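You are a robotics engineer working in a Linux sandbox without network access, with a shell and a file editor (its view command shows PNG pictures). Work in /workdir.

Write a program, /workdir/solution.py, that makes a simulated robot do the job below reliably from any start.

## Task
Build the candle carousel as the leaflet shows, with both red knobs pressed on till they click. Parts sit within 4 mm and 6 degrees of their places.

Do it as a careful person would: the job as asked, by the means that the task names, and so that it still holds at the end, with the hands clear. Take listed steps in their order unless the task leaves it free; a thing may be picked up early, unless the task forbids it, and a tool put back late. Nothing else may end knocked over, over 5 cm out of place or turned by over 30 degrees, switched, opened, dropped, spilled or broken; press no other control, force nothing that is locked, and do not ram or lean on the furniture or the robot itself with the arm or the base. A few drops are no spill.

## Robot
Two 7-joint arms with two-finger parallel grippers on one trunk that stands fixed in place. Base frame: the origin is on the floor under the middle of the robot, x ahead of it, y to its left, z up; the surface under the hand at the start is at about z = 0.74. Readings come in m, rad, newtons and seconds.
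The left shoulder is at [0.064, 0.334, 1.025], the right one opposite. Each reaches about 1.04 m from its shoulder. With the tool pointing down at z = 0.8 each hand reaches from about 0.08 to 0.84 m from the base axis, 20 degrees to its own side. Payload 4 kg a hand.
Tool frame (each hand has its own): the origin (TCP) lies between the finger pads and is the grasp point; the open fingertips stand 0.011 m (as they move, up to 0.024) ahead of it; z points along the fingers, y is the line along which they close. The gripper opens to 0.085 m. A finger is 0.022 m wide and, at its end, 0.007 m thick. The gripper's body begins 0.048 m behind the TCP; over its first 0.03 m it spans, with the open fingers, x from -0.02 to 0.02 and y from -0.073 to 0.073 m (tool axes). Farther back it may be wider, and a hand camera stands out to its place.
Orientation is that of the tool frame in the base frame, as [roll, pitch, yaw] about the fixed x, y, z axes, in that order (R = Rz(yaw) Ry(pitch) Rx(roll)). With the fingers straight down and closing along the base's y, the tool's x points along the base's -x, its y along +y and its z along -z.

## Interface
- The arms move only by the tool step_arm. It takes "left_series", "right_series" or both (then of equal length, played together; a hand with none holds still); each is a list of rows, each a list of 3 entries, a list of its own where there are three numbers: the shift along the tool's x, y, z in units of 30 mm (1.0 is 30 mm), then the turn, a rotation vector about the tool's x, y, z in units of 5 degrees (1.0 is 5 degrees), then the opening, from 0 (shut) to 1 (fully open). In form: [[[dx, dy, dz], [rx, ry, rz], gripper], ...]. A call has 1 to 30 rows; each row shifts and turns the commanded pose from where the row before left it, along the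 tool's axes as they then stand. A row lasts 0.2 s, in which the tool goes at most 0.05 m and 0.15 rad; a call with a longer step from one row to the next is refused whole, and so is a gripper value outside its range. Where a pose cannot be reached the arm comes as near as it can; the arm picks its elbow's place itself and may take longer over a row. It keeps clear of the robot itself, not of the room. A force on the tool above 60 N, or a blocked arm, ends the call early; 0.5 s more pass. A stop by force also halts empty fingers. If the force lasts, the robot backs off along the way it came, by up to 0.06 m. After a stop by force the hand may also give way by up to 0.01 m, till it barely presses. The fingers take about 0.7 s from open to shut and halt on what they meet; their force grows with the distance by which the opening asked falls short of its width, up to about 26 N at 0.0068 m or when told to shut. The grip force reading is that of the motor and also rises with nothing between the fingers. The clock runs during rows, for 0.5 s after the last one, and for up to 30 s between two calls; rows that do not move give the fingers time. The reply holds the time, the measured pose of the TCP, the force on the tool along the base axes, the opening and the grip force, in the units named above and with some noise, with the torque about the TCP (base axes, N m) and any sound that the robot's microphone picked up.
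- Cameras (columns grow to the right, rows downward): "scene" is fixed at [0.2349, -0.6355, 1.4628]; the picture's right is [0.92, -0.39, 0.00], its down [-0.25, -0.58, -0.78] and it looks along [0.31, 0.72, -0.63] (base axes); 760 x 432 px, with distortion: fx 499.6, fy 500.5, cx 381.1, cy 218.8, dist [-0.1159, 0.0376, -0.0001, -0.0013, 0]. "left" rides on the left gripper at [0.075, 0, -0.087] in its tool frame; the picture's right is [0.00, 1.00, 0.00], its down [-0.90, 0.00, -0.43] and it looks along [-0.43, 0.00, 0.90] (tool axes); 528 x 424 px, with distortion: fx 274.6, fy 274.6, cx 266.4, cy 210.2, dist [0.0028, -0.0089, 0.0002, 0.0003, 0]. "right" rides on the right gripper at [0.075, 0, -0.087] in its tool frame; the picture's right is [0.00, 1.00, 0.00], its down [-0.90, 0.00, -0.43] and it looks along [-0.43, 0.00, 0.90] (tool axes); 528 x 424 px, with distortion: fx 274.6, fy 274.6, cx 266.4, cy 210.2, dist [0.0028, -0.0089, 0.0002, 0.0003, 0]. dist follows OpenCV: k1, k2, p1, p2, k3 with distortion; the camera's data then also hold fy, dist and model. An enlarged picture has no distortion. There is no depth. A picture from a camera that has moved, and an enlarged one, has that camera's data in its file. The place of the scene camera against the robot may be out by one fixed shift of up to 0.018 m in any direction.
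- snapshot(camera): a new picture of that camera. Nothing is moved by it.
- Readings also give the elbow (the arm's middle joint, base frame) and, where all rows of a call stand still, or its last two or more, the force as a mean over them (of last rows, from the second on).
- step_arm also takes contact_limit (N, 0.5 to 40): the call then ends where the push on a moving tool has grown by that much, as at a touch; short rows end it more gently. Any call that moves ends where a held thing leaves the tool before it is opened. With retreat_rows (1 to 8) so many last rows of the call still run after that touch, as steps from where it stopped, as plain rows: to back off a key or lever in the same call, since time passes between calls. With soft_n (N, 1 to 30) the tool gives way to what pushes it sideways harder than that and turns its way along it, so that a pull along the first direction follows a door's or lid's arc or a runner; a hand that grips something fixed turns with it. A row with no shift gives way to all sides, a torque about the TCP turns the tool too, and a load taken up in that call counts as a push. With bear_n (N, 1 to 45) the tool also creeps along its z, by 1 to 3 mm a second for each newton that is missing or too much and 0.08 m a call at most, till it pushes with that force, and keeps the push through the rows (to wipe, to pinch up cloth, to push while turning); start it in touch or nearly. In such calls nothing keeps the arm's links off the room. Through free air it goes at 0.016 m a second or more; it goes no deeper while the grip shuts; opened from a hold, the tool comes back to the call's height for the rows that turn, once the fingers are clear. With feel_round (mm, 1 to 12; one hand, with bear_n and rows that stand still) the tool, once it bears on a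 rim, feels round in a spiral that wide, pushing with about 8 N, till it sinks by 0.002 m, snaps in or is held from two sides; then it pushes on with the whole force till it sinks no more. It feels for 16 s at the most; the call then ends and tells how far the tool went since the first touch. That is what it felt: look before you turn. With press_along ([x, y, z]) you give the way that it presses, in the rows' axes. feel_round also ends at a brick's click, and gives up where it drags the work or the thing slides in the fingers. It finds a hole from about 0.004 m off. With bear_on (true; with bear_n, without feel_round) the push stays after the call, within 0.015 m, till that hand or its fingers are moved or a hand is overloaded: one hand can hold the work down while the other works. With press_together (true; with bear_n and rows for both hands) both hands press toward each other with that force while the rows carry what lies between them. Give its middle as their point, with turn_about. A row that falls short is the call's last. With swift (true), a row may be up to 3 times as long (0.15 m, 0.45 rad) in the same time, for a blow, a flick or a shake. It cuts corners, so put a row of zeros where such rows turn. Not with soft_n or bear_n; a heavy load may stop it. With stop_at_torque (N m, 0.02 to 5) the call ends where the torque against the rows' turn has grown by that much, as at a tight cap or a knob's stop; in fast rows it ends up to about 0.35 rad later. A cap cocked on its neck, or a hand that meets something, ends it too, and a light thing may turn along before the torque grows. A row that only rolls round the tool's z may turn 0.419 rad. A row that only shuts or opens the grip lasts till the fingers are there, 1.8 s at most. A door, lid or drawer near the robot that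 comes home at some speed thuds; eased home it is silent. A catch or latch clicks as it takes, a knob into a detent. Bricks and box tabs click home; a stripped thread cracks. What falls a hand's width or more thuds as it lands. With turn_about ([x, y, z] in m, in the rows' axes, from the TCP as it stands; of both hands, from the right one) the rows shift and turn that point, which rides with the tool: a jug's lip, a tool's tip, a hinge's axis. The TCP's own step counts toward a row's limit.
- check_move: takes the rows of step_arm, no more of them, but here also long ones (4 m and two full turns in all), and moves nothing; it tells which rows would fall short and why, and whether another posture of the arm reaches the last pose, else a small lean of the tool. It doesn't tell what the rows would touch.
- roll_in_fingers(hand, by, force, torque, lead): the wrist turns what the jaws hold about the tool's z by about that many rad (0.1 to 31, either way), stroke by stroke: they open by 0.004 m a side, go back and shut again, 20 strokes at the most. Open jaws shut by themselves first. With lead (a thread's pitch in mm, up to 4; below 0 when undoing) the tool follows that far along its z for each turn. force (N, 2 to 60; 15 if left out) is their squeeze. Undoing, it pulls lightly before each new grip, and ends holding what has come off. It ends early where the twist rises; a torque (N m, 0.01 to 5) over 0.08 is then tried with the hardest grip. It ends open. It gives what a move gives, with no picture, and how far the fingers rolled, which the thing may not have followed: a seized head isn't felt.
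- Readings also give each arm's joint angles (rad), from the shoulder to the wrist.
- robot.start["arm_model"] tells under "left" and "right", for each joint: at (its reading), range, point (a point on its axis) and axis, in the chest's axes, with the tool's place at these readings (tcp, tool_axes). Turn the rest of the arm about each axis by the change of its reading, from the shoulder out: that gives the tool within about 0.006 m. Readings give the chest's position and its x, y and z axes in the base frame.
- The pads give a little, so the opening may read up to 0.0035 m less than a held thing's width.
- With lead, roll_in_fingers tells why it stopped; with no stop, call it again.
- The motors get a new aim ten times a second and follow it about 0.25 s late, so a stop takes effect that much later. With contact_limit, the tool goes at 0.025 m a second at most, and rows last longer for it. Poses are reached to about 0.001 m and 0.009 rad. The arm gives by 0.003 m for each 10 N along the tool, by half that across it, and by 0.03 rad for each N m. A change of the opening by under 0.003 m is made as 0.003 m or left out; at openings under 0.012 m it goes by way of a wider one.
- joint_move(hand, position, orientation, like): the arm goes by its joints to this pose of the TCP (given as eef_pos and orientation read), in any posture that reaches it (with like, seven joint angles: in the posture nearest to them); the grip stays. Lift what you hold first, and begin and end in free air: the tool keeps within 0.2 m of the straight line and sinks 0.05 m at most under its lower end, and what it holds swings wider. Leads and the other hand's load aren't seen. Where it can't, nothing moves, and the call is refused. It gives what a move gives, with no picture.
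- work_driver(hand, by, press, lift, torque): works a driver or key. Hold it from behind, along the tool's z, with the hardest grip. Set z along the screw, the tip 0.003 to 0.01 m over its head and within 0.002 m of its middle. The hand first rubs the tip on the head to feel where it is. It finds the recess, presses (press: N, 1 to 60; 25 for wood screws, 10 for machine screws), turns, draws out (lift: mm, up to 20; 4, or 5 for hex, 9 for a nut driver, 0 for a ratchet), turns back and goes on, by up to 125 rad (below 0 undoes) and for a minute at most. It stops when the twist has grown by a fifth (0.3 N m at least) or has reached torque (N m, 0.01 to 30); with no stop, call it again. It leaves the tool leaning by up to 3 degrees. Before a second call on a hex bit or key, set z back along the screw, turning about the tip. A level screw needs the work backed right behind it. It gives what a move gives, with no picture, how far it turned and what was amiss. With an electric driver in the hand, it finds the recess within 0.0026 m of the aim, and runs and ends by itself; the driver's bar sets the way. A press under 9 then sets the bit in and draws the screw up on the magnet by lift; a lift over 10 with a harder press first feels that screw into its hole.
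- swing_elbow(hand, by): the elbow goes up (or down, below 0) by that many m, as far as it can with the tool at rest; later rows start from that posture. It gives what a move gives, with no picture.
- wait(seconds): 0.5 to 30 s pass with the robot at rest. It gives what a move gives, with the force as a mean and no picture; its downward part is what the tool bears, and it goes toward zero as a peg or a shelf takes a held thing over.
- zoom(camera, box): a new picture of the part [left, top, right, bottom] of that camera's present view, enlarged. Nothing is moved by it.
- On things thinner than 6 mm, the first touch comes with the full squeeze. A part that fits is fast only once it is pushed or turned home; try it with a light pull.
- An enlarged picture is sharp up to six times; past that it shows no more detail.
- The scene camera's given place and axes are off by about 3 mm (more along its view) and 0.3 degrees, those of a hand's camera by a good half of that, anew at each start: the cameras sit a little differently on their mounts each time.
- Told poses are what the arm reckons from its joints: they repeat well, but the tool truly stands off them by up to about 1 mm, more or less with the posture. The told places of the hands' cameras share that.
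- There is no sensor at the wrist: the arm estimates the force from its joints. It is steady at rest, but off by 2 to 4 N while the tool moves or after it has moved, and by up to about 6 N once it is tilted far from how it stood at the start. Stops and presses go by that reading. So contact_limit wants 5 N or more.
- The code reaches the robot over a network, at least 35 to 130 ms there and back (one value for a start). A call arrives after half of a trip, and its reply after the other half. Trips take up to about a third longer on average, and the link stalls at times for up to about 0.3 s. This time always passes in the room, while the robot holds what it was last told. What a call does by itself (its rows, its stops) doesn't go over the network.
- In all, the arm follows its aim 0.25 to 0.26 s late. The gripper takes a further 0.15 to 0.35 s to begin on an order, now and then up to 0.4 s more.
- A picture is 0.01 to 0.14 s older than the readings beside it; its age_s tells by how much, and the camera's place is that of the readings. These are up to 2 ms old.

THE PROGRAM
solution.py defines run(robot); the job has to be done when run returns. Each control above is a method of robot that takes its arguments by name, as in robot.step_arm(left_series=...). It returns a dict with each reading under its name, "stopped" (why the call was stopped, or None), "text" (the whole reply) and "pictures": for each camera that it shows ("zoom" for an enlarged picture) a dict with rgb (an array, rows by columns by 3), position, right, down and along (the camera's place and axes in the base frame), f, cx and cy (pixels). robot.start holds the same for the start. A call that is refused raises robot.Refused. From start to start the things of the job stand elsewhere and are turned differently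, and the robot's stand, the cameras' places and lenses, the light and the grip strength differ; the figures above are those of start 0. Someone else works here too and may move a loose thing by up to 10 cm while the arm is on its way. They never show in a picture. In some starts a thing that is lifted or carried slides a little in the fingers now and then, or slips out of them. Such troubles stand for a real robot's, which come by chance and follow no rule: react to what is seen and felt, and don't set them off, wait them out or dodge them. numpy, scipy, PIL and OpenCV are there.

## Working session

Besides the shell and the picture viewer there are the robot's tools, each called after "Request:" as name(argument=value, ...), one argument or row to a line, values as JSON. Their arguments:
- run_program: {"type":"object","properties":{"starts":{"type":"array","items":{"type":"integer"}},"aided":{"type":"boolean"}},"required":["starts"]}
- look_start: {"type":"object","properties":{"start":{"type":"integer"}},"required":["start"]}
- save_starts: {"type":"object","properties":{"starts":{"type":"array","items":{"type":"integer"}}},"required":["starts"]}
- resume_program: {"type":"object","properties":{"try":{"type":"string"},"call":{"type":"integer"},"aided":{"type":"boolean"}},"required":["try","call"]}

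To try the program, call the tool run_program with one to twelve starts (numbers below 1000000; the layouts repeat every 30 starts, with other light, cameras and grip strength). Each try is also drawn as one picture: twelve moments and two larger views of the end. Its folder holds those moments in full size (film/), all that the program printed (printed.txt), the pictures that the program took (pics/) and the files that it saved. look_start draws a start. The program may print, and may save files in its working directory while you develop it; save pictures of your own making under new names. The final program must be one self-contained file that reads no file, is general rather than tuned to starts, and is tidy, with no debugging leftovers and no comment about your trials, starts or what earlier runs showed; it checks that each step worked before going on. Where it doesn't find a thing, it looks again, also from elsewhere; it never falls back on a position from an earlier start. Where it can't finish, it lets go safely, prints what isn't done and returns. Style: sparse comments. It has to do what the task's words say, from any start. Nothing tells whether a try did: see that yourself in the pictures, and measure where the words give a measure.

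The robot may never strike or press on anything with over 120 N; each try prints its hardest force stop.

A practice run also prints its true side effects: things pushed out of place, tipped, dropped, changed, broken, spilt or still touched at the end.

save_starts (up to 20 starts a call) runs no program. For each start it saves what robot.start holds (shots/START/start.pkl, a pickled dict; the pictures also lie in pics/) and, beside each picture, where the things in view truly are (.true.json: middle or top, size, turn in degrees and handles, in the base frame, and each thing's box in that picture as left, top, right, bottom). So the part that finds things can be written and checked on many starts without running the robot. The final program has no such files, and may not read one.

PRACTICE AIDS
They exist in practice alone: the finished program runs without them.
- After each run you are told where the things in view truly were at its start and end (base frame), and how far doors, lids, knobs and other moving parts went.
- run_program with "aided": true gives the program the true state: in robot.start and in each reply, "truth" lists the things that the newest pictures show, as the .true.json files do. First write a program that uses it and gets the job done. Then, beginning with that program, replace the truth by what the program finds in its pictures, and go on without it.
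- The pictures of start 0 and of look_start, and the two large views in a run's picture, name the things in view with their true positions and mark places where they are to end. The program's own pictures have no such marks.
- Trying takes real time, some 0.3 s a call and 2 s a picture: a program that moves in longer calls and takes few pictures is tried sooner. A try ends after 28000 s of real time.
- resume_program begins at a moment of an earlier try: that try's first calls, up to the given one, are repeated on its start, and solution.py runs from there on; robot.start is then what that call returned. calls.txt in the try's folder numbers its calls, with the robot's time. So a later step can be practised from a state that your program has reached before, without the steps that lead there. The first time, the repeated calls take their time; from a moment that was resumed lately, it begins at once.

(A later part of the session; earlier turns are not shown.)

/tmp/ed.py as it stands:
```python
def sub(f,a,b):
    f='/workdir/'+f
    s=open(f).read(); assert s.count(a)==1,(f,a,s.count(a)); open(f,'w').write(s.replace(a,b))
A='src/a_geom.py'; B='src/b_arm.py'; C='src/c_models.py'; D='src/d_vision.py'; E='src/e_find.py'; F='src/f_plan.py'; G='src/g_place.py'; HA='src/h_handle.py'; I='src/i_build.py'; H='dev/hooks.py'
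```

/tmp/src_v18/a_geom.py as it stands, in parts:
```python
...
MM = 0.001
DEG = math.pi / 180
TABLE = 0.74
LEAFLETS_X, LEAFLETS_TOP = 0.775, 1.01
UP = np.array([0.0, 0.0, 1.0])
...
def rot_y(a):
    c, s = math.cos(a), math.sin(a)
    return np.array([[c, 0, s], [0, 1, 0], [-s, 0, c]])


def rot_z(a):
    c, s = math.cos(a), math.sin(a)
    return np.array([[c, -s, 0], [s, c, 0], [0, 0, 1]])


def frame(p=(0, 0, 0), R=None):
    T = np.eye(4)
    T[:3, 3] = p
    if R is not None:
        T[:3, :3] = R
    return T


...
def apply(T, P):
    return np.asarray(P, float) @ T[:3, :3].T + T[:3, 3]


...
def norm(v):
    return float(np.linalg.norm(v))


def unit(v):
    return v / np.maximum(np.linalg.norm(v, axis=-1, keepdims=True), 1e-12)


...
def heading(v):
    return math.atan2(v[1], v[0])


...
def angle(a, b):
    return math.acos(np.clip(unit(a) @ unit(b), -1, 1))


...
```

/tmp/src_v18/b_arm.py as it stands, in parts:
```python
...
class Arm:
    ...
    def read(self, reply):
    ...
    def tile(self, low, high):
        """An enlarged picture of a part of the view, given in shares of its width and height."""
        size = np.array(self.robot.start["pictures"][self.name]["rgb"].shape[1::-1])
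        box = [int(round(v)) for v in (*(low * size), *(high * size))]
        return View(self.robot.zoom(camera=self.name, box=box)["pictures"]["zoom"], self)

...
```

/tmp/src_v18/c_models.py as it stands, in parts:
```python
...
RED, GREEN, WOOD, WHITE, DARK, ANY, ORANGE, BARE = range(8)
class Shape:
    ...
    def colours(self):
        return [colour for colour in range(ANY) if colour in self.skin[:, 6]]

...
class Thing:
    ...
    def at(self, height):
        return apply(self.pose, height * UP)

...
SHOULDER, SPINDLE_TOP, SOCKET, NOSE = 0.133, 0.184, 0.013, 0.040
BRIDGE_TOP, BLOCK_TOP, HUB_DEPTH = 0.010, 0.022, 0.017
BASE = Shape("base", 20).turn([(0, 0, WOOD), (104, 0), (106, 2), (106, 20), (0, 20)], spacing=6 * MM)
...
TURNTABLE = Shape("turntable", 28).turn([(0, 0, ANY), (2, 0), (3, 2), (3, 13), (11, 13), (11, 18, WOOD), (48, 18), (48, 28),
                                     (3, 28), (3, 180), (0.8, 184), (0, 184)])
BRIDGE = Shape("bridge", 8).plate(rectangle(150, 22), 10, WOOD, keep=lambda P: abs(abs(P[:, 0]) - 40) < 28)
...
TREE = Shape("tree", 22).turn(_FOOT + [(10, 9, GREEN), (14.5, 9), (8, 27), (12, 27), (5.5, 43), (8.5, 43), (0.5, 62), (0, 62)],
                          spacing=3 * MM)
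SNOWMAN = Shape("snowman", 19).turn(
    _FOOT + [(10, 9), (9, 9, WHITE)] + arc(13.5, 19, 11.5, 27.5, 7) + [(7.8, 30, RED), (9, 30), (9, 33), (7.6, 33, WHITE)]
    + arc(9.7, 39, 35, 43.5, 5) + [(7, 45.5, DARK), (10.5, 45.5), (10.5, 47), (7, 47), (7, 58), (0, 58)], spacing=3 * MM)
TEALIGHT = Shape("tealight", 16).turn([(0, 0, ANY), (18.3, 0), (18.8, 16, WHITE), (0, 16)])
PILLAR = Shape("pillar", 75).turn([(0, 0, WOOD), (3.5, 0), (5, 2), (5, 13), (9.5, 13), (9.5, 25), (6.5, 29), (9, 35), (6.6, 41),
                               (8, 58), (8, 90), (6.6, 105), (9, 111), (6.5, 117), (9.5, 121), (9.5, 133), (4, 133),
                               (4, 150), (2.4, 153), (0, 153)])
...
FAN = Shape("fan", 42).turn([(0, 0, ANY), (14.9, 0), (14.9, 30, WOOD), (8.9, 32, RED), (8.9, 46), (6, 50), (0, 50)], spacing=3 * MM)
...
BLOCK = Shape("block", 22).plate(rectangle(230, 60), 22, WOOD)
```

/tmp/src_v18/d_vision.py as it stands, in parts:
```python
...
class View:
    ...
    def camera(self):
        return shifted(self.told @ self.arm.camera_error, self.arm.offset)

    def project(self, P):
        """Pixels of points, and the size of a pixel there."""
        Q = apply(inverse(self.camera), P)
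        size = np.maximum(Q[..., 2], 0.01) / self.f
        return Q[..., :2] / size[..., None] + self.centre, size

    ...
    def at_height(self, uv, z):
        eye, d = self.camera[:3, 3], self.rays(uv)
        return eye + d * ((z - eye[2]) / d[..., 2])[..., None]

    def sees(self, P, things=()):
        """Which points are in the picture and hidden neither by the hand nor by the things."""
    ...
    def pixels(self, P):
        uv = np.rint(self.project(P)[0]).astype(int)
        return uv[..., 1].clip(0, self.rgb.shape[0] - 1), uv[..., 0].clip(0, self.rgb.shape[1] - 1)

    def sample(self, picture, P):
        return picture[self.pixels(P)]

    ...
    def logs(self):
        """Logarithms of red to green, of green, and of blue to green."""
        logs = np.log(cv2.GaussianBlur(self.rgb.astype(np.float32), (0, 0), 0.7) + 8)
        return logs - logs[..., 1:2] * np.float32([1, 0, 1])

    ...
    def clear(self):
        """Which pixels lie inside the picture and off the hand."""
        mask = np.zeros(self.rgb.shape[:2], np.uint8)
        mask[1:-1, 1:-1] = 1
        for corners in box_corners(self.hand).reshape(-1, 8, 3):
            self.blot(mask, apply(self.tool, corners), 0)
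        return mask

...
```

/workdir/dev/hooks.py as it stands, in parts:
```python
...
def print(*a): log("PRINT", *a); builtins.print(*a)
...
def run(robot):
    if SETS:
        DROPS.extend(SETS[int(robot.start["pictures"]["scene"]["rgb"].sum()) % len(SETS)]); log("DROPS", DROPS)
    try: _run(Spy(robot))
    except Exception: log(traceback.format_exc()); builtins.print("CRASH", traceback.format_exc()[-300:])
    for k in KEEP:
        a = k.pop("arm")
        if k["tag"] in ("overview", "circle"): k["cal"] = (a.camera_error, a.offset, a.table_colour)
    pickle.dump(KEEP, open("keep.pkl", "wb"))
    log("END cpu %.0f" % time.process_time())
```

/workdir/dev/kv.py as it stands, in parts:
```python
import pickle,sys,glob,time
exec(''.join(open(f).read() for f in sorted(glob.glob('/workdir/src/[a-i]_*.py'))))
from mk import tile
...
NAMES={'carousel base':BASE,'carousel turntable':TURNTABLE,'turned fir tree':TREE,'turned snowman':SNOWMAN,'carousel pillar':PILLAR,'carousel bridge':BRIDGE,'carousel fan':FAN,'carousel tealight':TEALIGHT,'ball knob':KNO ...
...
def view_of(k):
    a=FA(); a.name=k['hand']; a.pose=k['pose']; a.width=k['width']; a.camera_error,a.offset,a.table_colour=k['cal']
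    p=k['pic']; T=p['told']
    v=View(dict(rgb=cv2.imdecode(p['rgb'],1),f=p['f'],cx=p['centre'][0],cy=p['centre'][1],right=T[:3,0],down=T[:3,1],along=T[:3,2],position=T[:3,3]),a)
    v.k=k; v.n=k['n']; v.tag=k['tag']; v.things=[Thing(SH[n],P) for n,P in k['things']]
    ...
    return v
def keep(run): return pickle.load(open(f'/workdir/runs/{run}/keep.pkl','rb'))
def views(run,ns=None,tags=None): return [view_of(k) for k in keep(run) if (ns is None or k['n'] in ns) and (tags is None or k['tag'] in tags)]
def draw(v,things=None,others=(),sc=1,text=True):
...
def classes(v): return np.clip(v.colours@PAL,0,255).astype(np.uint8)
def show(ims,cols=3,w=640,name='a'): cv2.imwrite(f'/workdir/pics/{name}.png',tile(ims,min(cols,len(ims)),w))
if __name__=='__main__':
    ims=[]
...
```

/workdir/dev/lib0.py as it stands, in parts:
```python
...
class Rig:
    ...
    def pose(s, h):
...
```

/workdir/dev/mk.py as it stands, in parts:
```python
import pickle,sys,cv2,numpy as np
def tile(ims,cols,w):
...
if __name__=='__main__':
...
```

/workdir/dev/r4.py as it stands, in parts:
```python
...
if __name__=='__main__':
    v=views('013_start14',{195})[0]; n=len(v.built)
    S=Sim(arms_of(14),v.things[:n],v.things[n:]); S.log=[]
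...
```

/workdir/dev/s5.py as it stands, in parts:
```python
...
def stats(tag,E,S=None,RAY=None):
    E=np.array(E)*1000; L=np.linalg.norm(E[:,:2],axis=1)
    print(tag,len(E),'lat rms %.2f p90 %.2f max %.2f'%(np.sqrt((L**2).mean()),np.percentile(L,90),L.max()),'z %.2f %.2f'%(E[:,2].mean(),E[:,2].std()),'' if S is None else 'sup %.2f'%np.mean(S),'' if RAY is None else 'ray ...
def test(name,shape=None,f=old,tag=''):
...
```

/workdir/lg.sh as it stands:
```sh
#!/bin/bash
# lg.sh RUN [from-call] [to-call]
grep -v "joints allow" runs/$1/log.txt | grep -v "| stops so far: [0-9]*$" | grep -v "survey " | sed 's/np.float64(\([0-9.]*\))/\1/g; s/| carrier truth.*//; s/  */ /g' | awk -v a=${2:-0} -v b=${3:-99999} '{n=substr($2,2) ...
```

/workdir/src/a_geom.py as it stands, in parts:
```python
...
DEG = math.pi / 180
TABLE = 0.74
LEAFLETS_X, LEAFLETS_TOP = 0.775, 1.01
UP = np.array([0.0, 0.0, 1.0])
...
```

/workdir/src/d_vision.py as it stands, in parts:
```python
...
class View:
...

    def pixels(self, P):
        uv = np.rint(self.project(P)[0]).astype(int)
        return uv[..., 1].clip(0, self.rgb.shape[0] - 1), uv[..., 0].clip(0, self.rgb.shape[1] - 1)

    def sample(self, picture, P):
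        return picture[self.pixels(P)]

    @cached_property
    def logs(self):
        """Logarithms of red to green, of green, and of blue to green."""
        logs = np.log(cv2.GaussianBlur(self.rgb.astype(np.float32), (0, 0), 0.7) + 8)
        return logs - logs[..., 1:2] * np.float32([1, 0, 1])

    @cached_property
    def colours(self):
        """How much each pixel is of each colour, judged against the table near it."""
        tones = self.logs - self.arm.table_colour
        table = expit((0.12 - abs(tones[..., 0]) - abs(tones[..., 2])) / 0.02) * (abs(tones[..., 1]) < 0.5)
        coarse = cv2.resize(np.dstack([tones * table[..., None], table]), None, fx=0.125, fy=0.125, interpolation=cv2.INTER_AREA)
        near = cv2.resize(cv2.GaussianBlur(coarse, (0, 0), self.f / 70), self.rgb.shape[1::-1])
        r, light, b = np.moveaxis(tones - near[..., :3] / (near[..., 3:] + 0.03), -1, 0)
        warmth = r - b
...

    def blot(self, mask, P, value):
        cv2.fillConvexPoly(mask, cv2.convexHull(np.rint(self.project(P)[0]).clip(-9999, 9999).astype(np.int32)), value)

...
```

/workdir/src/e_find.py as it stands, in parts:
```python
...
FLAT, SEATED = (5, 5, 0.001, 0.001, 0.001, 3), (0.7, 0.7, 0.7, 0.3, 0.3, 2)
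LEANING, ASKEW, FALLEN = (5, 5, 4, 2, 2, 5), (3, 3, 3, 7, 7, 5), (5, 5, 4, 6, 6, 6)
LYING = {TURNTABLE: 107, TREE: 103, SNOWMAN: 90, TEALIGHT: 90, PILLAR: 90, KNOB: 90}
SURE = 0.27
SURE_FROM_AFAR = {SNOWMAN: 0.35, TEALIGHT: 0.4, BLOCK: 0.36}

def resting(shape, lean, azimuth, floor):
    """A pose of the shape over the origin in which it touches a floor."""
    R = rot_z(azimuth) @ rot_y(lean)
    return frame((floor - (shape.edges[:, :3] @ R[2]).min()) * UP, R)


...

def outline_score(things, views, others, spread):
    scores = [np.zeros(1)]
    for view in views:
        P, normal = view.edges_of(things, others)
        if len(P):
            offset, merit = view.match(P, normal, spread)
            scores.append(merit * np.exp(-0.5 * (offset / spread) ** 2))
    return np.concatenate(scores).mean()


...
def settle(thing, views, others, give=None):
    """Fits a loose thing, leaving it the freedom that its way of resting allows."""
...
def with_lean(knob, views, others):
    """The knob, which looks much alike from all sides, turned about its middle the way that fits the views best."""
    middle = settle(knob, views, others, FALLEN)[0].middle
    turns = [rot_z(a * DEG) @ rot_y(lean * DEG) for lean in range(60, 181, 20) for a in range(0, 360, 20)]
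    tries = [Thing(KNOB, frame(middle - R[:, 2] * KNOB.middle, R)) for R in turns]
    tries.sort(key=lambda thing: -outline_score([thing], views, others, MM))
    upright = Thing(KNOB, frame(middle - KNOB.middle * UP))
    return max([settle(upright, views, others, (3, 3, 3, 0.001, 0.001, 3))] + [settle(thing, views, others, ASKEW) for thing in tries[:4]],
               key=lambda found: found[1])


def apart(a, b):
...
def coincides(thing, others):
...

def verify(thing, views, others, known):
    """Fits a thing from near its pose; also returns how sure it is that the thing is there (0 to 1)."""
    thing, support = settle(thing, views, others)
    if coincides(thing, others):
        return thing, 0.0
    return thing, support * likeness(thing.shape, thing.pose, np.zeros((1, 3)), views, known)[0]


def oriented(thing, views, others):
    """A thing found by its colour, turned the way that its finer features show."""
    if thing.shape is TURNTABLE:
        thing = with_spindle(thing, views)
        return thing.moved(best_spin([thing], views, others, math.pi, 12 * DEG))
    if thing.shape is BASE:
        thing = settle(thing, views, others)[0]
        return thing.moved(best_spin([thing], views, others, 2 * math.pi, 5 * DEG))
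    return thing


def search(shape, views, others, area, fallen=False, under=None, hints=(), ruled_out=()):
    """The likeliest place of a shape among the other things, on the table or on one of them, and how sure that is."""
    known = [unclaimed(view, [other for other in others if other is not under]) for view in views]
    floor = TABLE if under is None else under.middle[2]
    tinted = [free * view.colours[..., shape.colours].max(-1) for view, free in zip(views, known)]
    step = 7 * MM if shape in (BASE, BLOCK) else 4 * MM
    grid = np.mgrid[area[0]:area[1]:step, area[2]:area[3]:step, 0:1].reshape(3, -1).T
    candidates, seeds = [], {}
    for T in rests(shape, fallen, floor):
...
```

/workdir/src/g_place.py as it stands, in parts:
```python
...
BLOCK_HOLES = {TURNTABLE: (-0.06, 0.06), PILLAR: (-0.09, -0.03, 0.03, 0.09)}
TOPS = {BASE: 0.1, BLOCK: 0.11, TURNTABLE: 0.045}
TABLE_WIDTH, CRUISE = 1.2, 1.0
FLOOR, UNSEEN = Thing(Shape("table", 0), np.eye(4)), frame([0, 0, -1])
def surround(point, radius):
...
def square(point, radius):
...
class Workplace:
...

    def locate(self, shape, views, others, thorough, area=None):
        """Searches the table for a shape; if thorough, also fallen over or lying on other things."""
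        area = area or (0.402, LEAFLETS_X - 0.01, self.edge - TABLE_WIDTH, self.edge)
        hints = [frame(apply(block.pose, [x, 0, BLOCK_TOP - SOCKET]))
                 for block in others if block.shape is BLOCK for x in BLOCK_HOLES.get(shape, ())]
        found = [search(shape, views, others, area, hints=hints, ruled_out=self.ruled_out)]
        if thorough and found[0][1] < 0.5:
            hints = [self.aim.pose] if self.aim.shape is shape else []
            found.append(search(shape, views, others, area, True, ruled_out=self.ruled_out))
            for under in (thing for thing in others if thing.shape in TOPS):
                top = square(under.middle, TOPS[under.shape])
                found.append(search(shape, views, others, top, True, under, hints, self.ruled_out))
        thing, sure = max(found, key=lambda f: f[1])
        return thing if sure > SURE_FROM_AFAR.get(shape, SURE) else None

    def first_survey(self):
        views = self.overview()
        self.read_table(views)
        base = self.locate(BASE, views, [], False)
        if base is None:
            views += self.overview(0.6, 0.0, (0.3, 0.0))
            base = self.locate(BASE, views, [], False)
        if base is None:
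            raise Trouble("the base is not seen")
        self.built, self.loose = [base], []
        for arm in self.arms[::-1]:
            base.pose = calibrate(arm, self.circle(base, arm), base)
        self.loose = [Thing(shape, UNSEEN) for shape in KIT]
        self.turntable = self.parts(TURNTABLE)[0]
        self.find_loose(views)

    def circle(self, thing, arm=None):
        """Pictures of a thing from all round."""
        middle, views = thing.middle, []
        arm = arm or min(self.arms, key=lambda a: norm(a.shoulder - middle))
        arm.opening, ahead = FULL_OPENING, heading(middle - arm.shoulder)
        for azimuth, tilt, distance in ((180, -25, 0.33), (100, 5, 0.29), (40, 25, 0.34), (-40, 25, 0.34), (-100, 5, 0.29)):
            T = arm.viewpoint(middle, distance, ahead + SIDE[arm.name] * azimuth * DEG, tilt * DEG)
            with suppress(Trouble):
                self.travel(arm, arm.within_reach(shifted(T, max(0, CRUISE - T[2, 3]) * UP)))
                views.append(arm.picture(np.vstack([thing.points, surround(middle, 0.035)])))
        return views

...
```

```bash
cd /workdir; cat > /tmp/e2.py <<'EOF'
from ed import *
s = open('/workdir/' + E).read()
a, b = s.index("def resting("), s.index("def outline_score(")
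s = s[:a] + '''def resting(shape, lean, azimuth):
    """A pose of the shape over the origin in which it touches the table."""
    R = rot_z(azimuth) @ rot_y(lean)
    return frame((TABLE - (shape.edges[:, :3] @ R[2]).min()) * UP, R)


def rests(shape):
    """The poses in which a shape may be laid out."""
    def ring(lean, count, span=360):
        return [resting(shape, lean * DEG, a * DEG) for a in np.arange(count) * span / count]
    if shape in (BRIDGE, BLOCK):
        return ring(0, 30, 180)
    if shape is TURNTABLE:
        return ring(0, 1) + ring(21, 8) + [frame((TABLE - 0.02) * UP)]
    return ring(0, 8, 45) if shape is FAN else ring(0, 1)


def likeness(shape, poses, views, known):
    """For each pose, how well the colours on and around the shape agree with the views."""
    skin = shape.skin[np.random.default_rng(0).permutation(len(shape.skin))[:260]]
    turns, colour = poses[:, :3, :3].transpose(0, 2, 1), skin[:, 6].astype(int)
    main = np.bincount(colour[colour != ANY]).argmax()
    sums = np.zeros((2, 2, len(poses)))
    for view, free in zip(views, known):
        near = (view.sample(view.clear, poses[:, :3] @ [0, 0, shape.middle, 1]) > 0) | (len(poses) == 1)
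        P, N = skin[:, :3] @ turns[near] + poses[near, None, :3, 3], skin[:, 3:6] @ turns[near]
        facing = (N * unit(view.camera[:3, 3] - P)).sum(-1)
        for side, Q, weight in ((0, P, (colour != ANY) * np.maximum(facing - 0.2, 0)),
                                (1, P + 5 * MM * N, 1.0 * (abs(facing) < 0.45))):
            use = weight.any(0)
            v, u = view.pixels(Q[:, use])
            value = 1 - view.colours[v, u, main] if side else view.colours[v, u, colour[use]]
            weight = weight[:, use] * view.clear[v, u]
            sums[side][:, near] += [(weight * np.where(free[v, u], value, 0.5 * value + 0.35 * side)).sum(1), weight.sum(1)]
    on, around = (sums[:, 0] + [[0], [1]]) / (sums[:, 1] + 2)
    return on * (0.6 + 0.4 * around)


def unclaimed(view, things):
    """Which pixels show none of the things. Those that others can lie on claim only the pixels of their own hue."""
    free, hue = np.ones(view.rgb.shape[:2], bool), view.logs[..., 0]
    for thing in things:
        uv, size = view.project(thing.points)
        shown = ((uv > -20) & (uv < np.array(free.shape[::-1]) + 20)).all(1)
        mask = np.zeros(free.shape, np.uint8)
        for centre, radius in zip(np.rint(uv[shown]).astype(int).tolist(), np.ceil(3.5 * MM / size[shown]).tolist()):
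            cv2.circle(mask, centre, int(radius), 1, -1)
        if thing.shape in (BASE, BLOCK, TURNTABLE) and mask.any():
            mask &= abs(hue - np.median(hue[mask > 0])) < 0.17
        free &= mask == 0
    return free


def votes(shape, P, views, known):
    """For each point, the share of the views in which it shows one of the shape's colours."""
    shown = [view.sample(view.clear, P) for view in views]
    tinted = [view.sample(free * view.colours[..., shape.colours].max(-1), P) for view, free in zip(views, known)]
    return sum(seen * tint for seen, tint in zip(shown, tinted)) / (sum(shown) + 0.3)


''' + s[b:]
a, b = s.index("def verify("), s.index("def oriented(")
s = s[:a] + s[b:]
a = s.index("def search(")
s = s[:a] + '''def likeliest(shape, candidates, views, others, known, ruled_out, give=None):
    """Fits the best of the (score, pose) candidates; returns the surest of them and how sure it is (0 to 1)."""
    best, tried = (None, 0.0), []
    for score, T in sorted(candidates, key=lambda candidate: -candidate[0]):
        thing = Thing(shape, T)
        if score < max(best[1], SURE) or (best[1] > 0.6 and not give) or len(tried) == 12:
            break
        if not any(apart(thing, other) < 0.015 and angle(T[:3, 2], other.pose[:3, 2]) < 0.2 for other in tried):
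            tried.append(thing)
            found, support = settle(oriented(thing, views, others), views, others, give)
            sure = support * likeness(shape, found.pose[None], views, known)[0]
            if sure > best[1] and not coincides(found, [*others, *ruled_out]):
                best = found, sure
    return best


def search(shape, views, others, area, hints, ruled_out):
    """The likeliest place of a shape as it is laid out on the table, and how sure that is."""
    known = [unclaimed(view, others) for view in views]
    step = 7 * MM if shape in (BASE, BLOCK) else 4 * MM
    grid = np.mgrid[area[0]:area[1]:step, area[2]:area[3]:step, 0:1].reshape(3, -1).T
    candidates, seeds = [(1.0, T) for T in hints], {}
    for T in rests(shape):
        core = apply(T, shape.middle * UP)
        height = round(core[2], 3)
        if height not in seeds:
            seeds[height] = grid[votes(shape, grid + height * UP, views, known) > 0.3]
        poses = np.tile(T, (len(seeds[height]), 1, 1))
        poses[:, :2, 3] += (seeds[height] - core)[:, :2]
        scores = likeness(shape, poses, views, known)
        for _ in range(min(10, len(poses))):
            T = poses[scores.argmax()]
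            candidates.append((scores.max(), T))
            scores[np.linalg.norm(poses[:, :3, 3] - T[:3, 3], axis=1) < 0.015] = 0
    return likeliest(shape, candidates, views, others, known, ruled_out)


def rummage(shape, views, others, area, ruled_out):
    """The likeliest place of a shape that may have fallen any way, also onto other things, and how sure that is."""
    known, random = [unclaimed(view, others) for view in views], np.random.default_rng(0)
    seeds = np.mgrid[area[0]:area[1]:6 * MM, area[2]:area[3]:6 * MM, TABLE + 6 * MM:TABLE + 0.18:6 * MM].reshape(3, -1).T
    propped = cKDTree(np.vstack([other.points for other in others])).query(seeds, distance_upper_bound=0.025)[0] < 1
    seeds = seeds[propped | (seeds[:, 2] < TABLE + 0.035)]
    weight = votes(shape, seeds, views, known) ** 6 + 1e-12
    skin = shape.skin[shape.skin[:, 6] != ANY, :3]
    turns = Rotation.from_quat(random.normal(size=(4000, 4)))
    middles = random.choice(seeds, 4000, p=weight / weight.sum()) + turns.apply(shape.middle * UP - random.choice(skin, 4000))
    for scale in (1, 0.7, 0.5, 0.35, 0.25, 0.15):
        poses = np.tile(np.eye(4), (len(middles), 1, 1))
        poses[:, :3, :3], poses[:, :3, 3] = turns.as_matrix(), middles - turns.apply(shape.middle * UP)
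        sunk = TABLE - poses[:, 2, 3] - (poses[:, 2, :3] @ shape.edges[::7, :3].T).min(1)
        scores = likeness(shape, poses, views, known) * expit((6 * MM - sunk) / (2 * MM))
        order = np.argsort(-scores)
        # The best pose of each kind is kept, so that one that is nearly right is not crowded out.
        kinds = np.column_stack([middles / 0.03, poses[:, :3, 2] * 1.2]).round()
        best = order[np.sort(np.unique(kinds[order], axis=0, return_index=True)[1])[:30]]
        parents, spread = np.tile(best, 30), scale * (np.arange(30 * len(best)) >= len(best))[:, None]
        middles = middles[parents] + 9 * MM * spread * random.normal(size=(len(parents), 3))
        turns = Rotation.from_rotvec(20 * DEG * spread * random.normal(size=(len(parents), 3))) * turns[parents]
    return likeliest(shape, zip(scores[best], poses[best]), views, others, known, ruled_out, TUMBLED)
'''
open('/workdir/' + E, 'w').write(s)
sub(E, '''LEANING, ASKEW, FALLEN = (5, 5, 4, 2, 2, 5), (3, 3, 3, 7, 7, 5), (5, 5, 4, 6, 6, 6)
''', '''LEANING, ASKEW = (5, 5, 4, 2, 2, 5), (3, 3, 3, 7, 7, 5)
FALLEN, TUMBLED = (5, 5, 1.5, 4, 4, 6), (4, 4, 4, 8, 8, 8)
''')
sub(E, "settle(knob, views, others, FALLEN)", "settle(knob, views, others, TUMBLED)")
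s = open('/workdir/' + G).read()
a, b = s.index("    def locate("), s.index("    def first_survey(")
s = s[:a] + '''    def locate(self, shape, views, others, thorough=False, area=None):
        """Searches the table for a shape; if thorough, also fallen over or lying on other things, and then from close by."""
        area = area or (0.402, LEAFLETS_X - 0.01, self.edge - TABLE_WIDTH, self.edge)
        hints = [frame(apply(block.pose, [x, 0, BLOCK_TOP - SOCKET]))
                 for block in others if block.shape is BLOCK for x in BLOCK_HOLES.get(shape, ())]
        found, sure = search(shape, views, others, area, hints, self.ruled_out)
        if thorough and sure < 0.5 and shape is not BLOCK:
            lead = max((found, sure), rummage(shape, views, others, area, self.ruled_out), key=lambda f: f[1])[0]
            if lead:
                found, sure = rummage(shape, self.circle(lead), others, square(lead.middle, 0.06), [])
                if sure < 0.35:
                    self.ruled_out.append(lead)
                    return None
        return found if sure > SURE_FROM_AFAR.get(shape, SURE) else None

''' + s[b:]
s = s.replace("self.locate(BASE, views, [], False)", "self.locate(BASE, views, [])")
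s = s.replace('TOPS = {BASE: 0.1, BLOCK: 0.11, TURNTABLE: 0.045}\n', '')
s = s.replace("surround(middle, 0.035)])))", "surround(middle, 0.055)])))")
open('/workdir/' + G, 'w').write(s)
EOF
PYTHONPATH=/tmp python3 /tmp/e2.py; cat > dev/u1.py <<'EOF'
from kv import *
def truth_of(vs,shape,near):
    c=[x for v in vs for x in v.k['truth'] if NAMES.get(x['name']) is shape]
    return min(c,key=lambda x:norm(np.array(x['centre'])-near)) if c else None
def report(t,vs):
    if t is None: return 'none'
    mid=t.at(t.shape.edges[:,2].max()/2); x=truth_of(vs,t.shape,mid)
    return '%s lean %.0f az %.0f | err %s tilt %s'%((mid*1000).round(),angle(t.pose[:3,2],UP)/DEG,heading(t.pose[:3,2])/DEG,x and ((mid-x['centre'])*1000).round(1),x and x['tilt'])
def survey_views(run,after):
    K=keep(run); out=[]
    for k in K:
        if k['n']>after:
            if k['tag'] not in('overview','circle') and out: break
            if k['tag'] in('overview','circle'):
                if k['tag']=='overview' and out and (out[-1]['tag']=='circle' or len(out)>=8): break
                out.append(k)
    return [view_of(k) for k in out]
CASES=[('021_start45',153,TREE),('021_start46',206,PILLAR),('021_start47',88,SNOWMAN),('021_start47',261,TEALIGHT),('021_start47',302,TEALIGHT),('021_start48',105,SNOWMAN),('021_start49',139,SNOWMAN),
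  ('013_start1',234,PILLAR),('017_start34',65,TURNTABLE),('017_start34',319,PILLAR)]
def lost_one(vs,shape):
    v=vs[-1]; loose=v.things[len(v.built):]
    c=[t for t in loose if t.shape is shape]
    return min(c,key=lambda t:settle(t,vs,[])[1]) if len(c)>1 else c[0]
if __name__=='__main__':
    ims=[]
    for i,(run,after,shape) in enumerate(CASES):
        if len(sys.argv)>1 and str(i) not in sys.argv[1].split(','): continue
        vs=survey_views(run,after); t=lost_one(vs,shape); others=[o for o in vs[-1].things if o is not t]
        area=(0.402,0.765,-0.58,0.62)
        t0=time.time(); f0,s0=search(shape,vs,others,area,[],[]); t1=time.time(); f,s=rummage(shape,vs,others,area,[])
        print(i,run,shape.name,len(vs),'search %.2f'%s0,'rummage %.2f'%s,report(f,vs),'%.0f %.0fs'%(t1-t0,time.time()-t1),flush=True)
        if f:
            v=max(vs,key=lambda v:v.sees(f.points,others).sum()*v.f); im=draw(v,[f],others,sc=2); u=(v.project(f.middle)[0]*2).astype(int)
            r=int(max(np.ptp(v.project(f.points)[0],axis=0))*1.3)+20; im=cv2.copyMakeBorder(im,r,r,r,r,0); ims.append(cv2.resize(im[u[1]:u[1]+2*r,u[0]:u[0]+2*r],(400,400)))
    show(ims,5,360)
EOF
cd dev; OMP_NUM_THREADS=1 python3 u1.py; W=150; cd ..; for s in 35 37; do W=150 ./lg.sh 017_start$s | grep -E "FAKE|DROPS|SURVEY" | head -8; done
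```

```text
0 021_start45 tree 13 search 0.05 rummage 0.42 [476. 148. 760.] lean 130 az -160 | err [ 0.8  0.1 -0. ] tilt 129 2 9s
1 021_start46 pillar 13 search 0.09 rummage 0.36 [587.  14. 775.] lean 85 az 46 | err [4.8 4.5 0.1] tilt 95 4 7s
2 021_start47 snowman 13 search 0.17 rummage 0.42 [ 390. -380.  784.] lean 63 az -128 | err [ -85.9 -517.5   31.7] tilt 95 4 6s
3 021_start47 tealight 13 search 0.32 rummage 0.69 [577.  17. 767.] lean 4 az -102 | err [ 0.1  2.2 -0.6] tilt 0 2 5s
4 021_start47 tealight 13 search 0.25 rummage 0.54 [ 389. -378.  775.] lean 44 az -74 | err [-188.3 -393.4    7.4] tilt 0 3 3s
5 021_start48 snowman 13 search 0.24 rummage 0.38 [ 382. -374.  788.] lean 63 az 177 | err [-256.3 -325.2   16.4] tilt 95 4 5s
6 021_start49 snowman 13 search 0.18 rummage 0.42 [ 378. -378.  773.] lean 72 az 180 | err [-178.4 -442.8   -0.7] tilt 82 4 6s
7 013_start1 pillar 8 search 0.09 rummage 0.78 [ 506. -304.  749.] lean 90 az 173 | err [ 1.3  0.1 -1.2] tilt 90 2 1s
8 017_start34 turntable 8 search 0.76 rummage 0.75 [ 414. -126.  826.] lean 21 az 115 | err [ 0.4  2.7 -1.2] tilt 21 4 3s
9 017_start34 pillar 8 search 0.14 rummage 0.47 [ 412. -322.  750.] lean 97 az 21 | err [-15.7  -4.1   2.3] tilt 91 4 4s
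 0.0 #0 DROPS ['turntable', 'knob']
 102.6 #50 SURVEY changed: [] views 18
 145.4 #63 reply step_arm fake drop | FAKE left the tool
 241.5 #113 SURVEY changed: [('turntable', 'MISSING')] views 44
 371.4 #164 SURVEY changed: [('turntable', 'MISSING')] views 68
 503.3 #209 SURVEY changed: [('turntable', 'MISSING')] views 92
 635.5 #259 SURVEY changed: [('turntable', 'MISSING')] views 116
 763.3 #304 SURVEY changed: [('turntable', 'MISSING')] views 140
 0.0 #0 DROPS ['turntable', 'knob']
 92.1 #52 SURVEY changed: [] views 18
 132.4 #63 reply step_arm fake drop | FAKE left the tool
 149.6 #79 SURVEY changed: [('turntable', '[ 650.3 -519.7 750. ] 1')] views 27
 585.9 #356 reply step_arm fake drop | FAKE left the tool
 604.9 #372 SURVEY changed: [('knob', '[ 507.9 -437.6 740. ] 0')] views 85
 903.1 #570 SURVEY changed: [] views 126
```

View /workdir/pics/a.png

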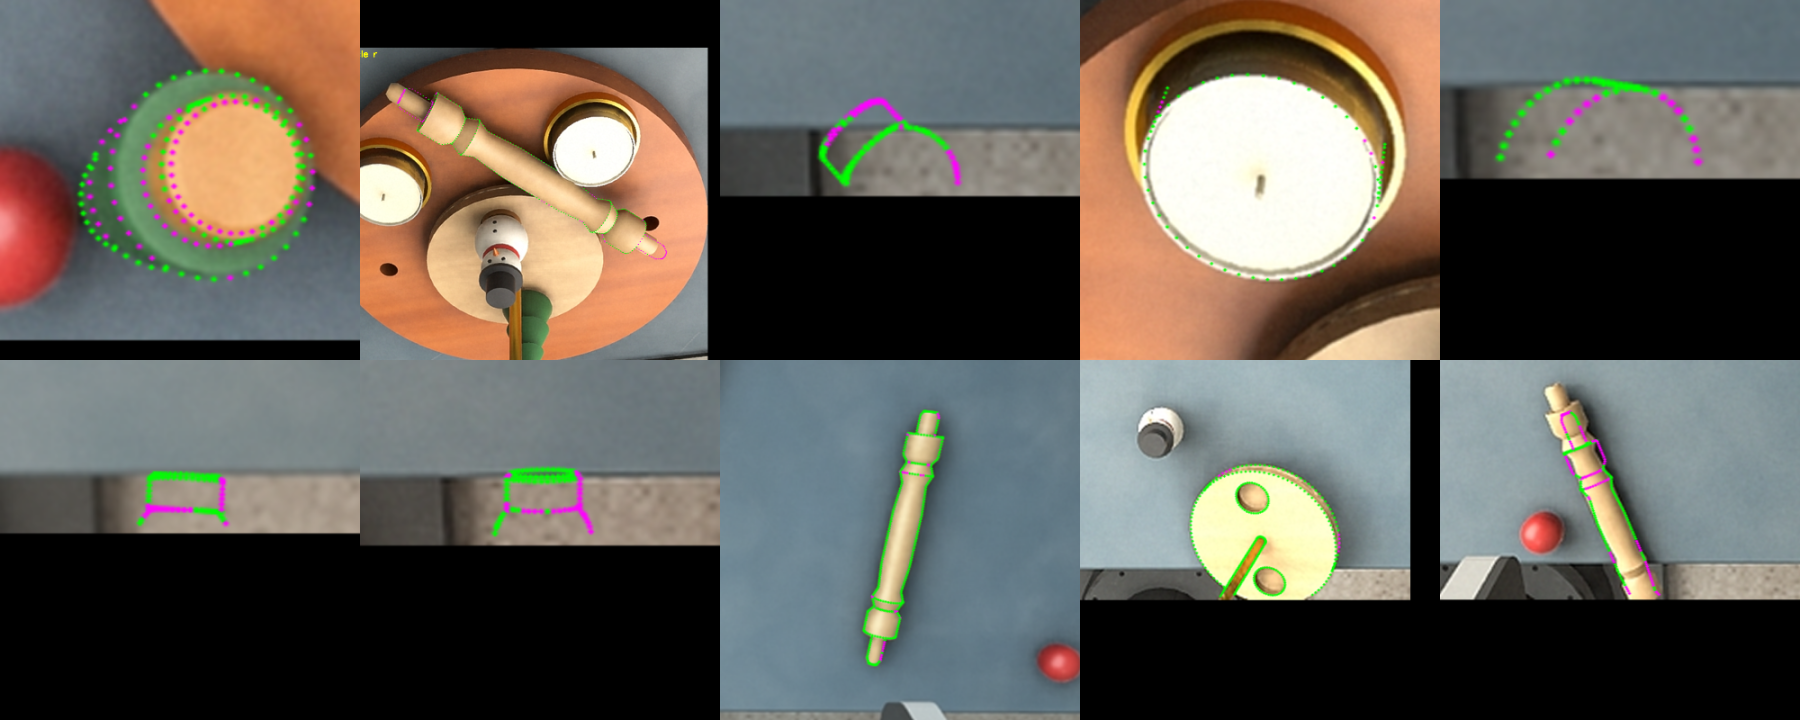

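```bash
cd /workdir; cat > /tmp/e3.py <<'EOF'
from ed import *
sub(E, '''    known, random = [unclaimed(view, others) for view in views], np.random.default_rng(0)
''', '''    known, random = [unclaimed(view, others) & view.over_table for view in views], np.random.default_rng(0)
''')
sub(D, '''    def blot(self''', '''    @cached_property
    def over_table(self):
        """Which pixels have the open table behind them."""
        x = self.at_height(np.mgrid[:self.rgb.shape[1], :self.rgb.shape[0]].T, TABLE)[..., 0]
        return (x > TABLE_FRONT) & (x < LEAFLETS_X)

    def blot(self''')
sub(A, "TABLE = 0.74\n", "TABLE, TABLE_FRONT = 0.74, 0.395\n")
EOF
PYTHONPATH=/tmp python3 /tmp/e3.py; cd dev; cat > u2.py <<'EOF'
import u1
from u1 import *
import kv
_s=kv.settle
def st(thing,views,others,give=None):
    f,s=_s(thing,views,others,give)
    if give is kv.TUMBLED: print('     ',report(thing,views)[:50],'->',report(f,views),'sup %.2f'%s)
    return f,s
kv.settle=st
for i in map(int,sys.argv[1].split(',')):
    run,after,shape=CASES[i]
    vs=survey_views(run,after); t=lost_one(vs,shape); others=[o for o in vs[-1].things if o is not t]
    f,s=rummage(shape,vs,others,(0.402,0.765,-0.58,0.62),[]); print(i,shape.name,'%.2f'%s,report(f,vs))
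EOF
OMP_NUM_THREADS=1 python3 u2.py 1,2,4,5,6
```

```text
      [ 599. -586.  766.] lean 89 az -0 | err [ -93.3 -2 -> [ 596. -580.  766.] lean 89 az 2 | err [ -96.  -225.4  -59. ] tilt 0 sup 0.32
      [586.  13. 778.] lean 99 az -132 | err [4.5 4.4 3. -> [582.   9. 774.] lean 95 az -134 | err [ 0.  -0.4 -0.5] tilt 95 sup 0.84
      [585.  15. 783.] lean 83 az 46 | err [3.  6.3 8.5] -> [587.  14. 775.] lean 85 az 46 | err [4.8 4.5 0.1] tilt 95 sup 0.71
      [ 593. -578.  784.] lean 71 az 170 | err [ -99.  - -> [ 593. -575.  784.] lean 74 az 174 | err [ -99.2 -220.2  -40.7] tilt 0 sup 0.36
      [ 700. -588.  758.] lean 87 az 1 | err [   7.8 -23 -> [ 700. -587.  753.] lean 85 az 2 | err [   7.9 -232.   -71.8] tilt 0 sup 0.39
      [ 585. -573.  797.] lean 79 az 176 | err [-107.1 - -> [ 585. -571.  795.] lean 78 az 175 | err [-107.1 -216.2  -30.4] tilt 0 sup 0.33
      [ 680. -569.  805.] lean 130 az -162 | err [ -12.4 -> [ 680. -568.  802.] lean 132 az -160 | err [ -11.8 -213.1  -22.9] tilt 0 sup 0.38
      [586.  16. 778.] lean 95 az 44 | err [3.9 7.4 3.5] -> [587.  14. 775.] lean 85 az 46 | err [4.8 4.5 0.1] tilt 95 sup 0.71
      [ 583. -568.  812.] lean 78 az 179 | err [-109.2 - -> [ 579. -563.  814.] lean 75 az 172 | err [-112.9 -207.9  -11.5] tilt 0 sup 0.39
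      [ 608. -566.  813.] lean 135 az -158 | err [ -84.3 -> [ 609. -565.  812.] lean 135 az -157 | err [ -82.9 -209.6  -13. ] tilt 0 sup 0.33
      [ 581. -587.  763.] lean 88 az 1 | err [-111.4 -23 -> [ 582. -584.  760.] lean 94 az -2 | err [-110.1 -229.4  -64.7] tilt 0 sup 0.40
      [ 663. -570.  801.] lean 121 az -166 | err [ -29.  -> [ 662. -570.  799.] lean 124 az -165 | err [ -29.8 -214.7  -26.5] tilt 0 sup 0.41
1 pillar 0.44 [582.   9. 774.] lean 95 az -134 | err [ 0.  -0.4 -0.5] tilt 95
      [ 742. -493.  787.] lean 79 az -45 | err [ 265.7 - -> [ 745. -495.  783.] lean 73 az -56 | err [ 268.6 -631.8   30.9] tilt 95 sup 0.28
      [ 754. -494.  777.] lean 61 az -39 | err [ 278.3 - -> [ 756. -493.  777.] lean 45 az -22 | err [ 280.5 -630.2   24.8] tilt 95 sup 0.39
      [ 750. -497.  779.] lean 69 az -57 | err [ 274.3 - -> [ 750. -495.  779.] lean 68 az -55 | err [ 274.2 -632.1   27.3] tilt 95 sup 0.32
      [ 752. -496.  775.] lean 46 az -57 | err [ 275.9 - -> [ 750. -493.  781.] lean 33 az -29 | err [ 274.  -629.7   28.9] tilt 95 sup 0.35
      [ 758. -499.  762.] lean 69 az -51 | err [ 281.6 - -> [ 755. -500.  763.] lean 67 az -66 | err [ 279.3 -637.2   11.5] tilt 95 sup 0.33
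      [ 757. -493.  776.] lean 29 az -31 | err [ 281.2 - -> [ 756. -494.  770.] lean 27 az -28 | err [ 280.4 -630.7   18.3] tilt 95 sup 0.38
      [ 739. -493.  793.] lean 63 az -44 | err [ 263.3 - -> [ 737. -493.  792.] lean 57 az -37 | err [ 261.4 -630.4   39.9] tilt 95 sup 0.26
      [ 751. -494.  780.] lean 54 az -28 | err [ 275.3 - -> [ 749. -492.  781.] lean 46 az -21 | err [ 273.4 -629.4   28.7] tilt 95 sup 0.37
      [ 750. -488.  770.] lean 75 az -9 | err [ 274.4 -6 -> [ 751. -490.  767.] lean 79 az -2 | err [ 275.4 -626.5   14.8] tilt 95 sup 0.37
      [ 753. -489.  768.] lean 60 az -13 | err [ 277.2 - -> [ 753. -493.  765.] lean 70 az -11 | err [ 276.7 -630.4   12.8] tilt 95 sup 0.25
      [ 757. -504.  766.] lean 69 az -65 | err [ 281.3 - -> [ 756. -505.  767.] lean 62 az -62 | err [ 280.2 -641.6   14.9] tilt 95 sup 0.33
      [ 738. -496.  792.] lean 81 az -71 | err [ 261.9 - -> [ 735. -503.  788.] lean 79 az -82 | err [ 259.4 -639.6   36.1] tilt 95 sup 0.34
2 snowman 0.23 [ 749. -492.  781.] lean 46 az -21 | err [ 273.4 -629.4   28.7] tilt 95
      [520. 103. 764.] lean 71 az 174 | err [-2.2 -1.    -> [517. 106. 759.] lean 71 az -179 | err [-4.5  1.9  1.4] tilt 43 sup 0.38
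      [ 726. -481.  805.] lean 64 az -140 | err [ 148.9  -> [ 729. -482.  805.] lean 58 az -147 | err [ 152.3 -497.    36.6] tilt 0 sup 0.30
      [ 743. -489.  771.] lean 69 az -159 | err [ 165.7  -> [ 741. -495.  769.] lean 55 az -174 | err [ 164.1 -509.8    0.7] tilt 0 sup 0.45
      [ 729. -485.  803.] lean 63 az -153 | err [ 152.3  -> [ 732. -490.  798.] lean 63 az -173 | err [ 154.7 -505.5   30. ] tilt 0 sup 0.52
      [ 745. -486.  773.] lean 62 az -143 | err [ 167.6  -> [ 742. -488.  775.] lean 58 az -149 | err [ 165.2 -503.3    7.2] tilt 0 sup 0.38
      [ 739. -489.  781.] lean 56 az -161 | err [ 162.1  -> [ 734. -493.  778.] lean 46 az -175 | err [ 156.7 -508.4   10.4] tilt 0 sup 0.40
      [ 702. -493.  775.] lean 56 az -177 | err [ 124.6  -> [ 701. -495.  775.] lean 53 az 175 | err [ 124.1 -510.4    6.8] tilt 0 sup 0.38
      [ 717. -495.  772.] lean 29 az 6 | err [ 140.1 -50 -> [ 717. -496.  773.] lean 36 az 10 | err [ 139.6 -510.6    5.2] tilt 0 sup 0.36
      [ 695. -492.  773.] lean 37 az -17 | err [ 117.6 - -> [ 693. -494.  770.] lean 25 az -7 | err [ 115.8 -509.4    2.1] tilt 0 sup 0.34
      [ 699. -496.  762.] lean 22 az 4 | err [ 122.4 -51 -> [ 704. -497.  762.] lean 13 az 33 | err [ 127.1 -512.2   -6. ] tilt 0 sup 0.43
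      [ 651. -494.  771.] lean 39 az -5 | err [  73.5 -5 -> [ 646. -496.  770.] lean 48 az 6 | err [  69.3 -511.3    2.1] tilt 0 sup 0.36
      [526. 113. 765.] lean 88 az -151 | err [3.9 9.3 7. -> [524. 105. 758.] lean 81 az -154 | err [ 1.7  1.4 -0.4] tilt 43 sup 0.40
4 tealight 0.41 [ 732. -490.  798.] lean 63 az -173 | err [ 154.7 -505.5   30. ] tilt 0
      [ 770. -403.  760.] lean 98 az -13 | err [ 132.  - -> [ 775. -403.  763.] lean 106 az -15 | err [ 136.6 -354.2   -9.3] tilt 95 sup 0.18
      [ 769. -419.  762.] lean 94 az -17 | err [ 131.4 - -> [ 779. -419.  763.] lean 93 az -20 | err [ 140.8 -370.3   -9.1] tilt 95 sup 0.17
      [ 765. -540.  767.] lean 80 az -36 | err [ 127.3 - -> [ 766. -539.  768.] lean 75 az -45 | err [ 127.9 -490.2   -4.3] tilt 95 sup 0.17
      [ 757. -536.  783.] lean 38 az 1 | err [ 119.2 -48 -> [ 759. -538.  779.] lean 42 az -4 | err [ 120.7 -488.5    7.4] tilt 95 sup 0.28
      [ 764. -537.  767.] lean 85 az -24 | err [ 125.8 - -> [ 764. -542.  769.] lean 89 az -23 | err [ 126.  -493.3   -3.3] tilt 95 sup 0.31
      [ 761. -539.  772.] lean 63 az -29 | err [ 122.7 - -> [ 760. -542.  770.] lean 64 az -21 | err [ 121.9 -493.2   -2.3] tilt 95 sup 0.35
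      [ 758. -536.  784.] lean 22 az -1 | err [ 119.6 -4 -> [ 755. -537.  780.] lean 22 az 5 | err [ 116.7 -488.1    8.3] tilt 95 sup 0.23
      [ 758. -545.  773.] lean 59 az -66 | err [ 120.4 - -> [ 758. -542.  775.] lean 30 az -41 | err [ 120.1 -493.3    3. ] tilt 95 sup 0.29
      [767. -96. 767.] lean 57 az -56 | err [129.1 -46.6 -> [773. -89. 771.] lean 35 az -79 | err [134.9 -39.6  -1.2] tilt 95 sup 0.58
      [ 763. -548.  763.] lean 77 az -74 | err [ 124.7 - -> [ 760. -555.  763.] lean 77 az -83 | err [ 122.4 -505.7   -9.3] tilt 95 sup 0.29
      [ 420. -548.  774.] lean 63 az -103 | err [-217.6  -> [ 426. -545.  770.] lean 74 az -91 | err [-212.4 -496.    -1.9] tilt 95 sup 0.18
      [ 765. -528.  761.] lean 85 az 26 | err [ 127.2 -4 -> [ 760. -534.  762.] lean 88 az 26 | err [ 122.  -485.   -10.2] tilt 95 sup 0.27
5 snowman 0.20 [ 760. -542.  770.] lean 64 az -21 | err [ 121.9 -493.2   -2.3] tilt 95
      [ 750. -501.  768.] lean 80 az -46 | err [ 194.3 - -> [ 749. -500.  763.] lean 74 az -57 | err [ 192.9 -565.3  -10.8] tilt 82 sup 0.27
      [ 736. -494.  809.] lean 70 az -48 | err [ 180.2 - -> [ 737. -493.  811.] lean 53 az -33 | err [ 181.  -557.7   36.9] tilt 82 sup 0.26
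      [ 752. -498.  767.] lean 69 az -37 | err [ 196.2 - -> [ 754. -500.  769.] lean 72 az -36 | err [ 197.5 -564.6   -4.8] tilt 82 sup 0.27
      [ 740. -496.  794.] lean 71 az -48 | err [ 184.2 - -> [ 741. -497.  796.] lean 54 az -49 | err [ 185.  -561.6   22.2] tilt 82 sup 0.27
      [ 751. -493.  776.] lean 38 az -22 | err [ 195.4 - -> [ 751. -496.  778.] lean 49 az -22 | err [ 195.2 -560.8    4. ] tilt 82 sup 0.37
      [ 752. -500.  774.] lean 56 az -51 | err [ 195.6 - -> [ 751. -496.  778.] lean 33 az -30 | err [ 194.6 -561.     4.3] tilt 82 sup 0.34
      [ 741. -495.  808.] lean 51 az -54 | err [ 185.3 - -> [ 741. -491.  806.] lean 18 az -45 | err [ 184.8 -556.5   32.2] tilt 82 sup 0.35
      [ 744. -491.  802.] lean 72 az -31 | err [ 188.4 - -> [ 748. -494.  795.] lean 82 az -23 | err [ 191.6 -558.9   20.8] tilt 82 sup 0.35
      [ 757. -499.  763.] lean 84 az -70 | err [ 201.  - -> [ 753. -509.  760.] lean 86 az -84 | err [ 197.4 -574.1  -14.3] tilt 82 sup 0.36
      [ 750. -490.  768.] lean 79 az 0 | err [ 194.  -55 -> [ 748. -492.  766.] lean 83 az -2 | err [ 192.3 -556.9   -8.5] tilt 82 sup 0.35
      [ 737. -498.  796.] lean 65 az -61 | err [ 181.2 - -> [ 739. -498.  795.] lean 63 az -61 | err [ 183.  -562.9   20.7] tilt 82 sup 0.21
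      [ 755. -499.  767.] lean 61 az -26 | err [ 198.7 - -> [ 757. -497.  767.] lean 64 az -17 | err [ 201.3 -561.9   -7.2] tilt 82 sup 0.30
6 snowman 0.21 [ 751. -496.  778.] lean 49 az -22 | err [ 195.2 -560.8    4. ] tilt 82
```

```bash
cd /workdir/dev; cat > u3.py <<'EOF'
from u1 import *
ims=[]
for i in map(int,sys.argv[1].split(',')):
    run,after,shape=CASES[i]
    vs=survey_views(run,after); t=lost_one(vs,shape); others=[o for o in vs[-1].things if o is not t]
    x=truth_of(vs,shape,vs[-1].built[0].middle); c=np.array(x['centre']); print(x)
    got=[v for v in vs if v.sees(c[None]).all()][-6:]
    rows=[[],[]]
    for v in got:
        u,size=v.project(c); u=u.astype(int); r=int(0.05/size)
        k=unclaimed(v,others)
        for row,im in zip(rows,(v.rgb[...,::-1],(classes(v)*(0.35+0.65*k[...,None])).astype(np.uint8))):
            im=cv2.copyMakeBorder(im,r,r,r,r,0); row.append(cv2.resize(im[u[1]:u[1]+2*r,u[0]:u[0]+2*r],(300,300)))
    for row in rows: ims+=row+[np.zeros((300,300,3),np.uint8)]*(6-len(row))
show(ims,6,280)
EOF
OMP_NUM_THREADS=1 python3 u3.py 2,4,5,6
```

```text
{'name': 'turned snowman', 'centre': [0.476, 0.137, 0.752], 'size': [0.027, 0.027, 0.058], 'yaw': -52.0, 'tilt': 95, 'foot_top_z': [0.733, 0.771]}
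{'name': 'carousel tealight', 'centre': [0.577, 0.015, 0.768], 'size': [0.038, 0.038, 0.016], 'yaw': -30.0, 'tilt': 0, 'foot_top_z': [0.76, 0.776]}
{'name': 'turned snowman', 'centre': [0.638, -0.049, 0.772], 'size': [0.027, 0.027, 0.058], 'yaw': 121.0, 'tilt': 95, 'foot_top_z': [0.752, 0.792]}
{'name': 'turned snowman', 'centre': [0.556, 0.065, 0.774], 'size': [0.027, 0.027, 0.058], 'yaw': 143.0, 'tilt': 82, 'foot_top_z': [0.754, 0.795]}
```

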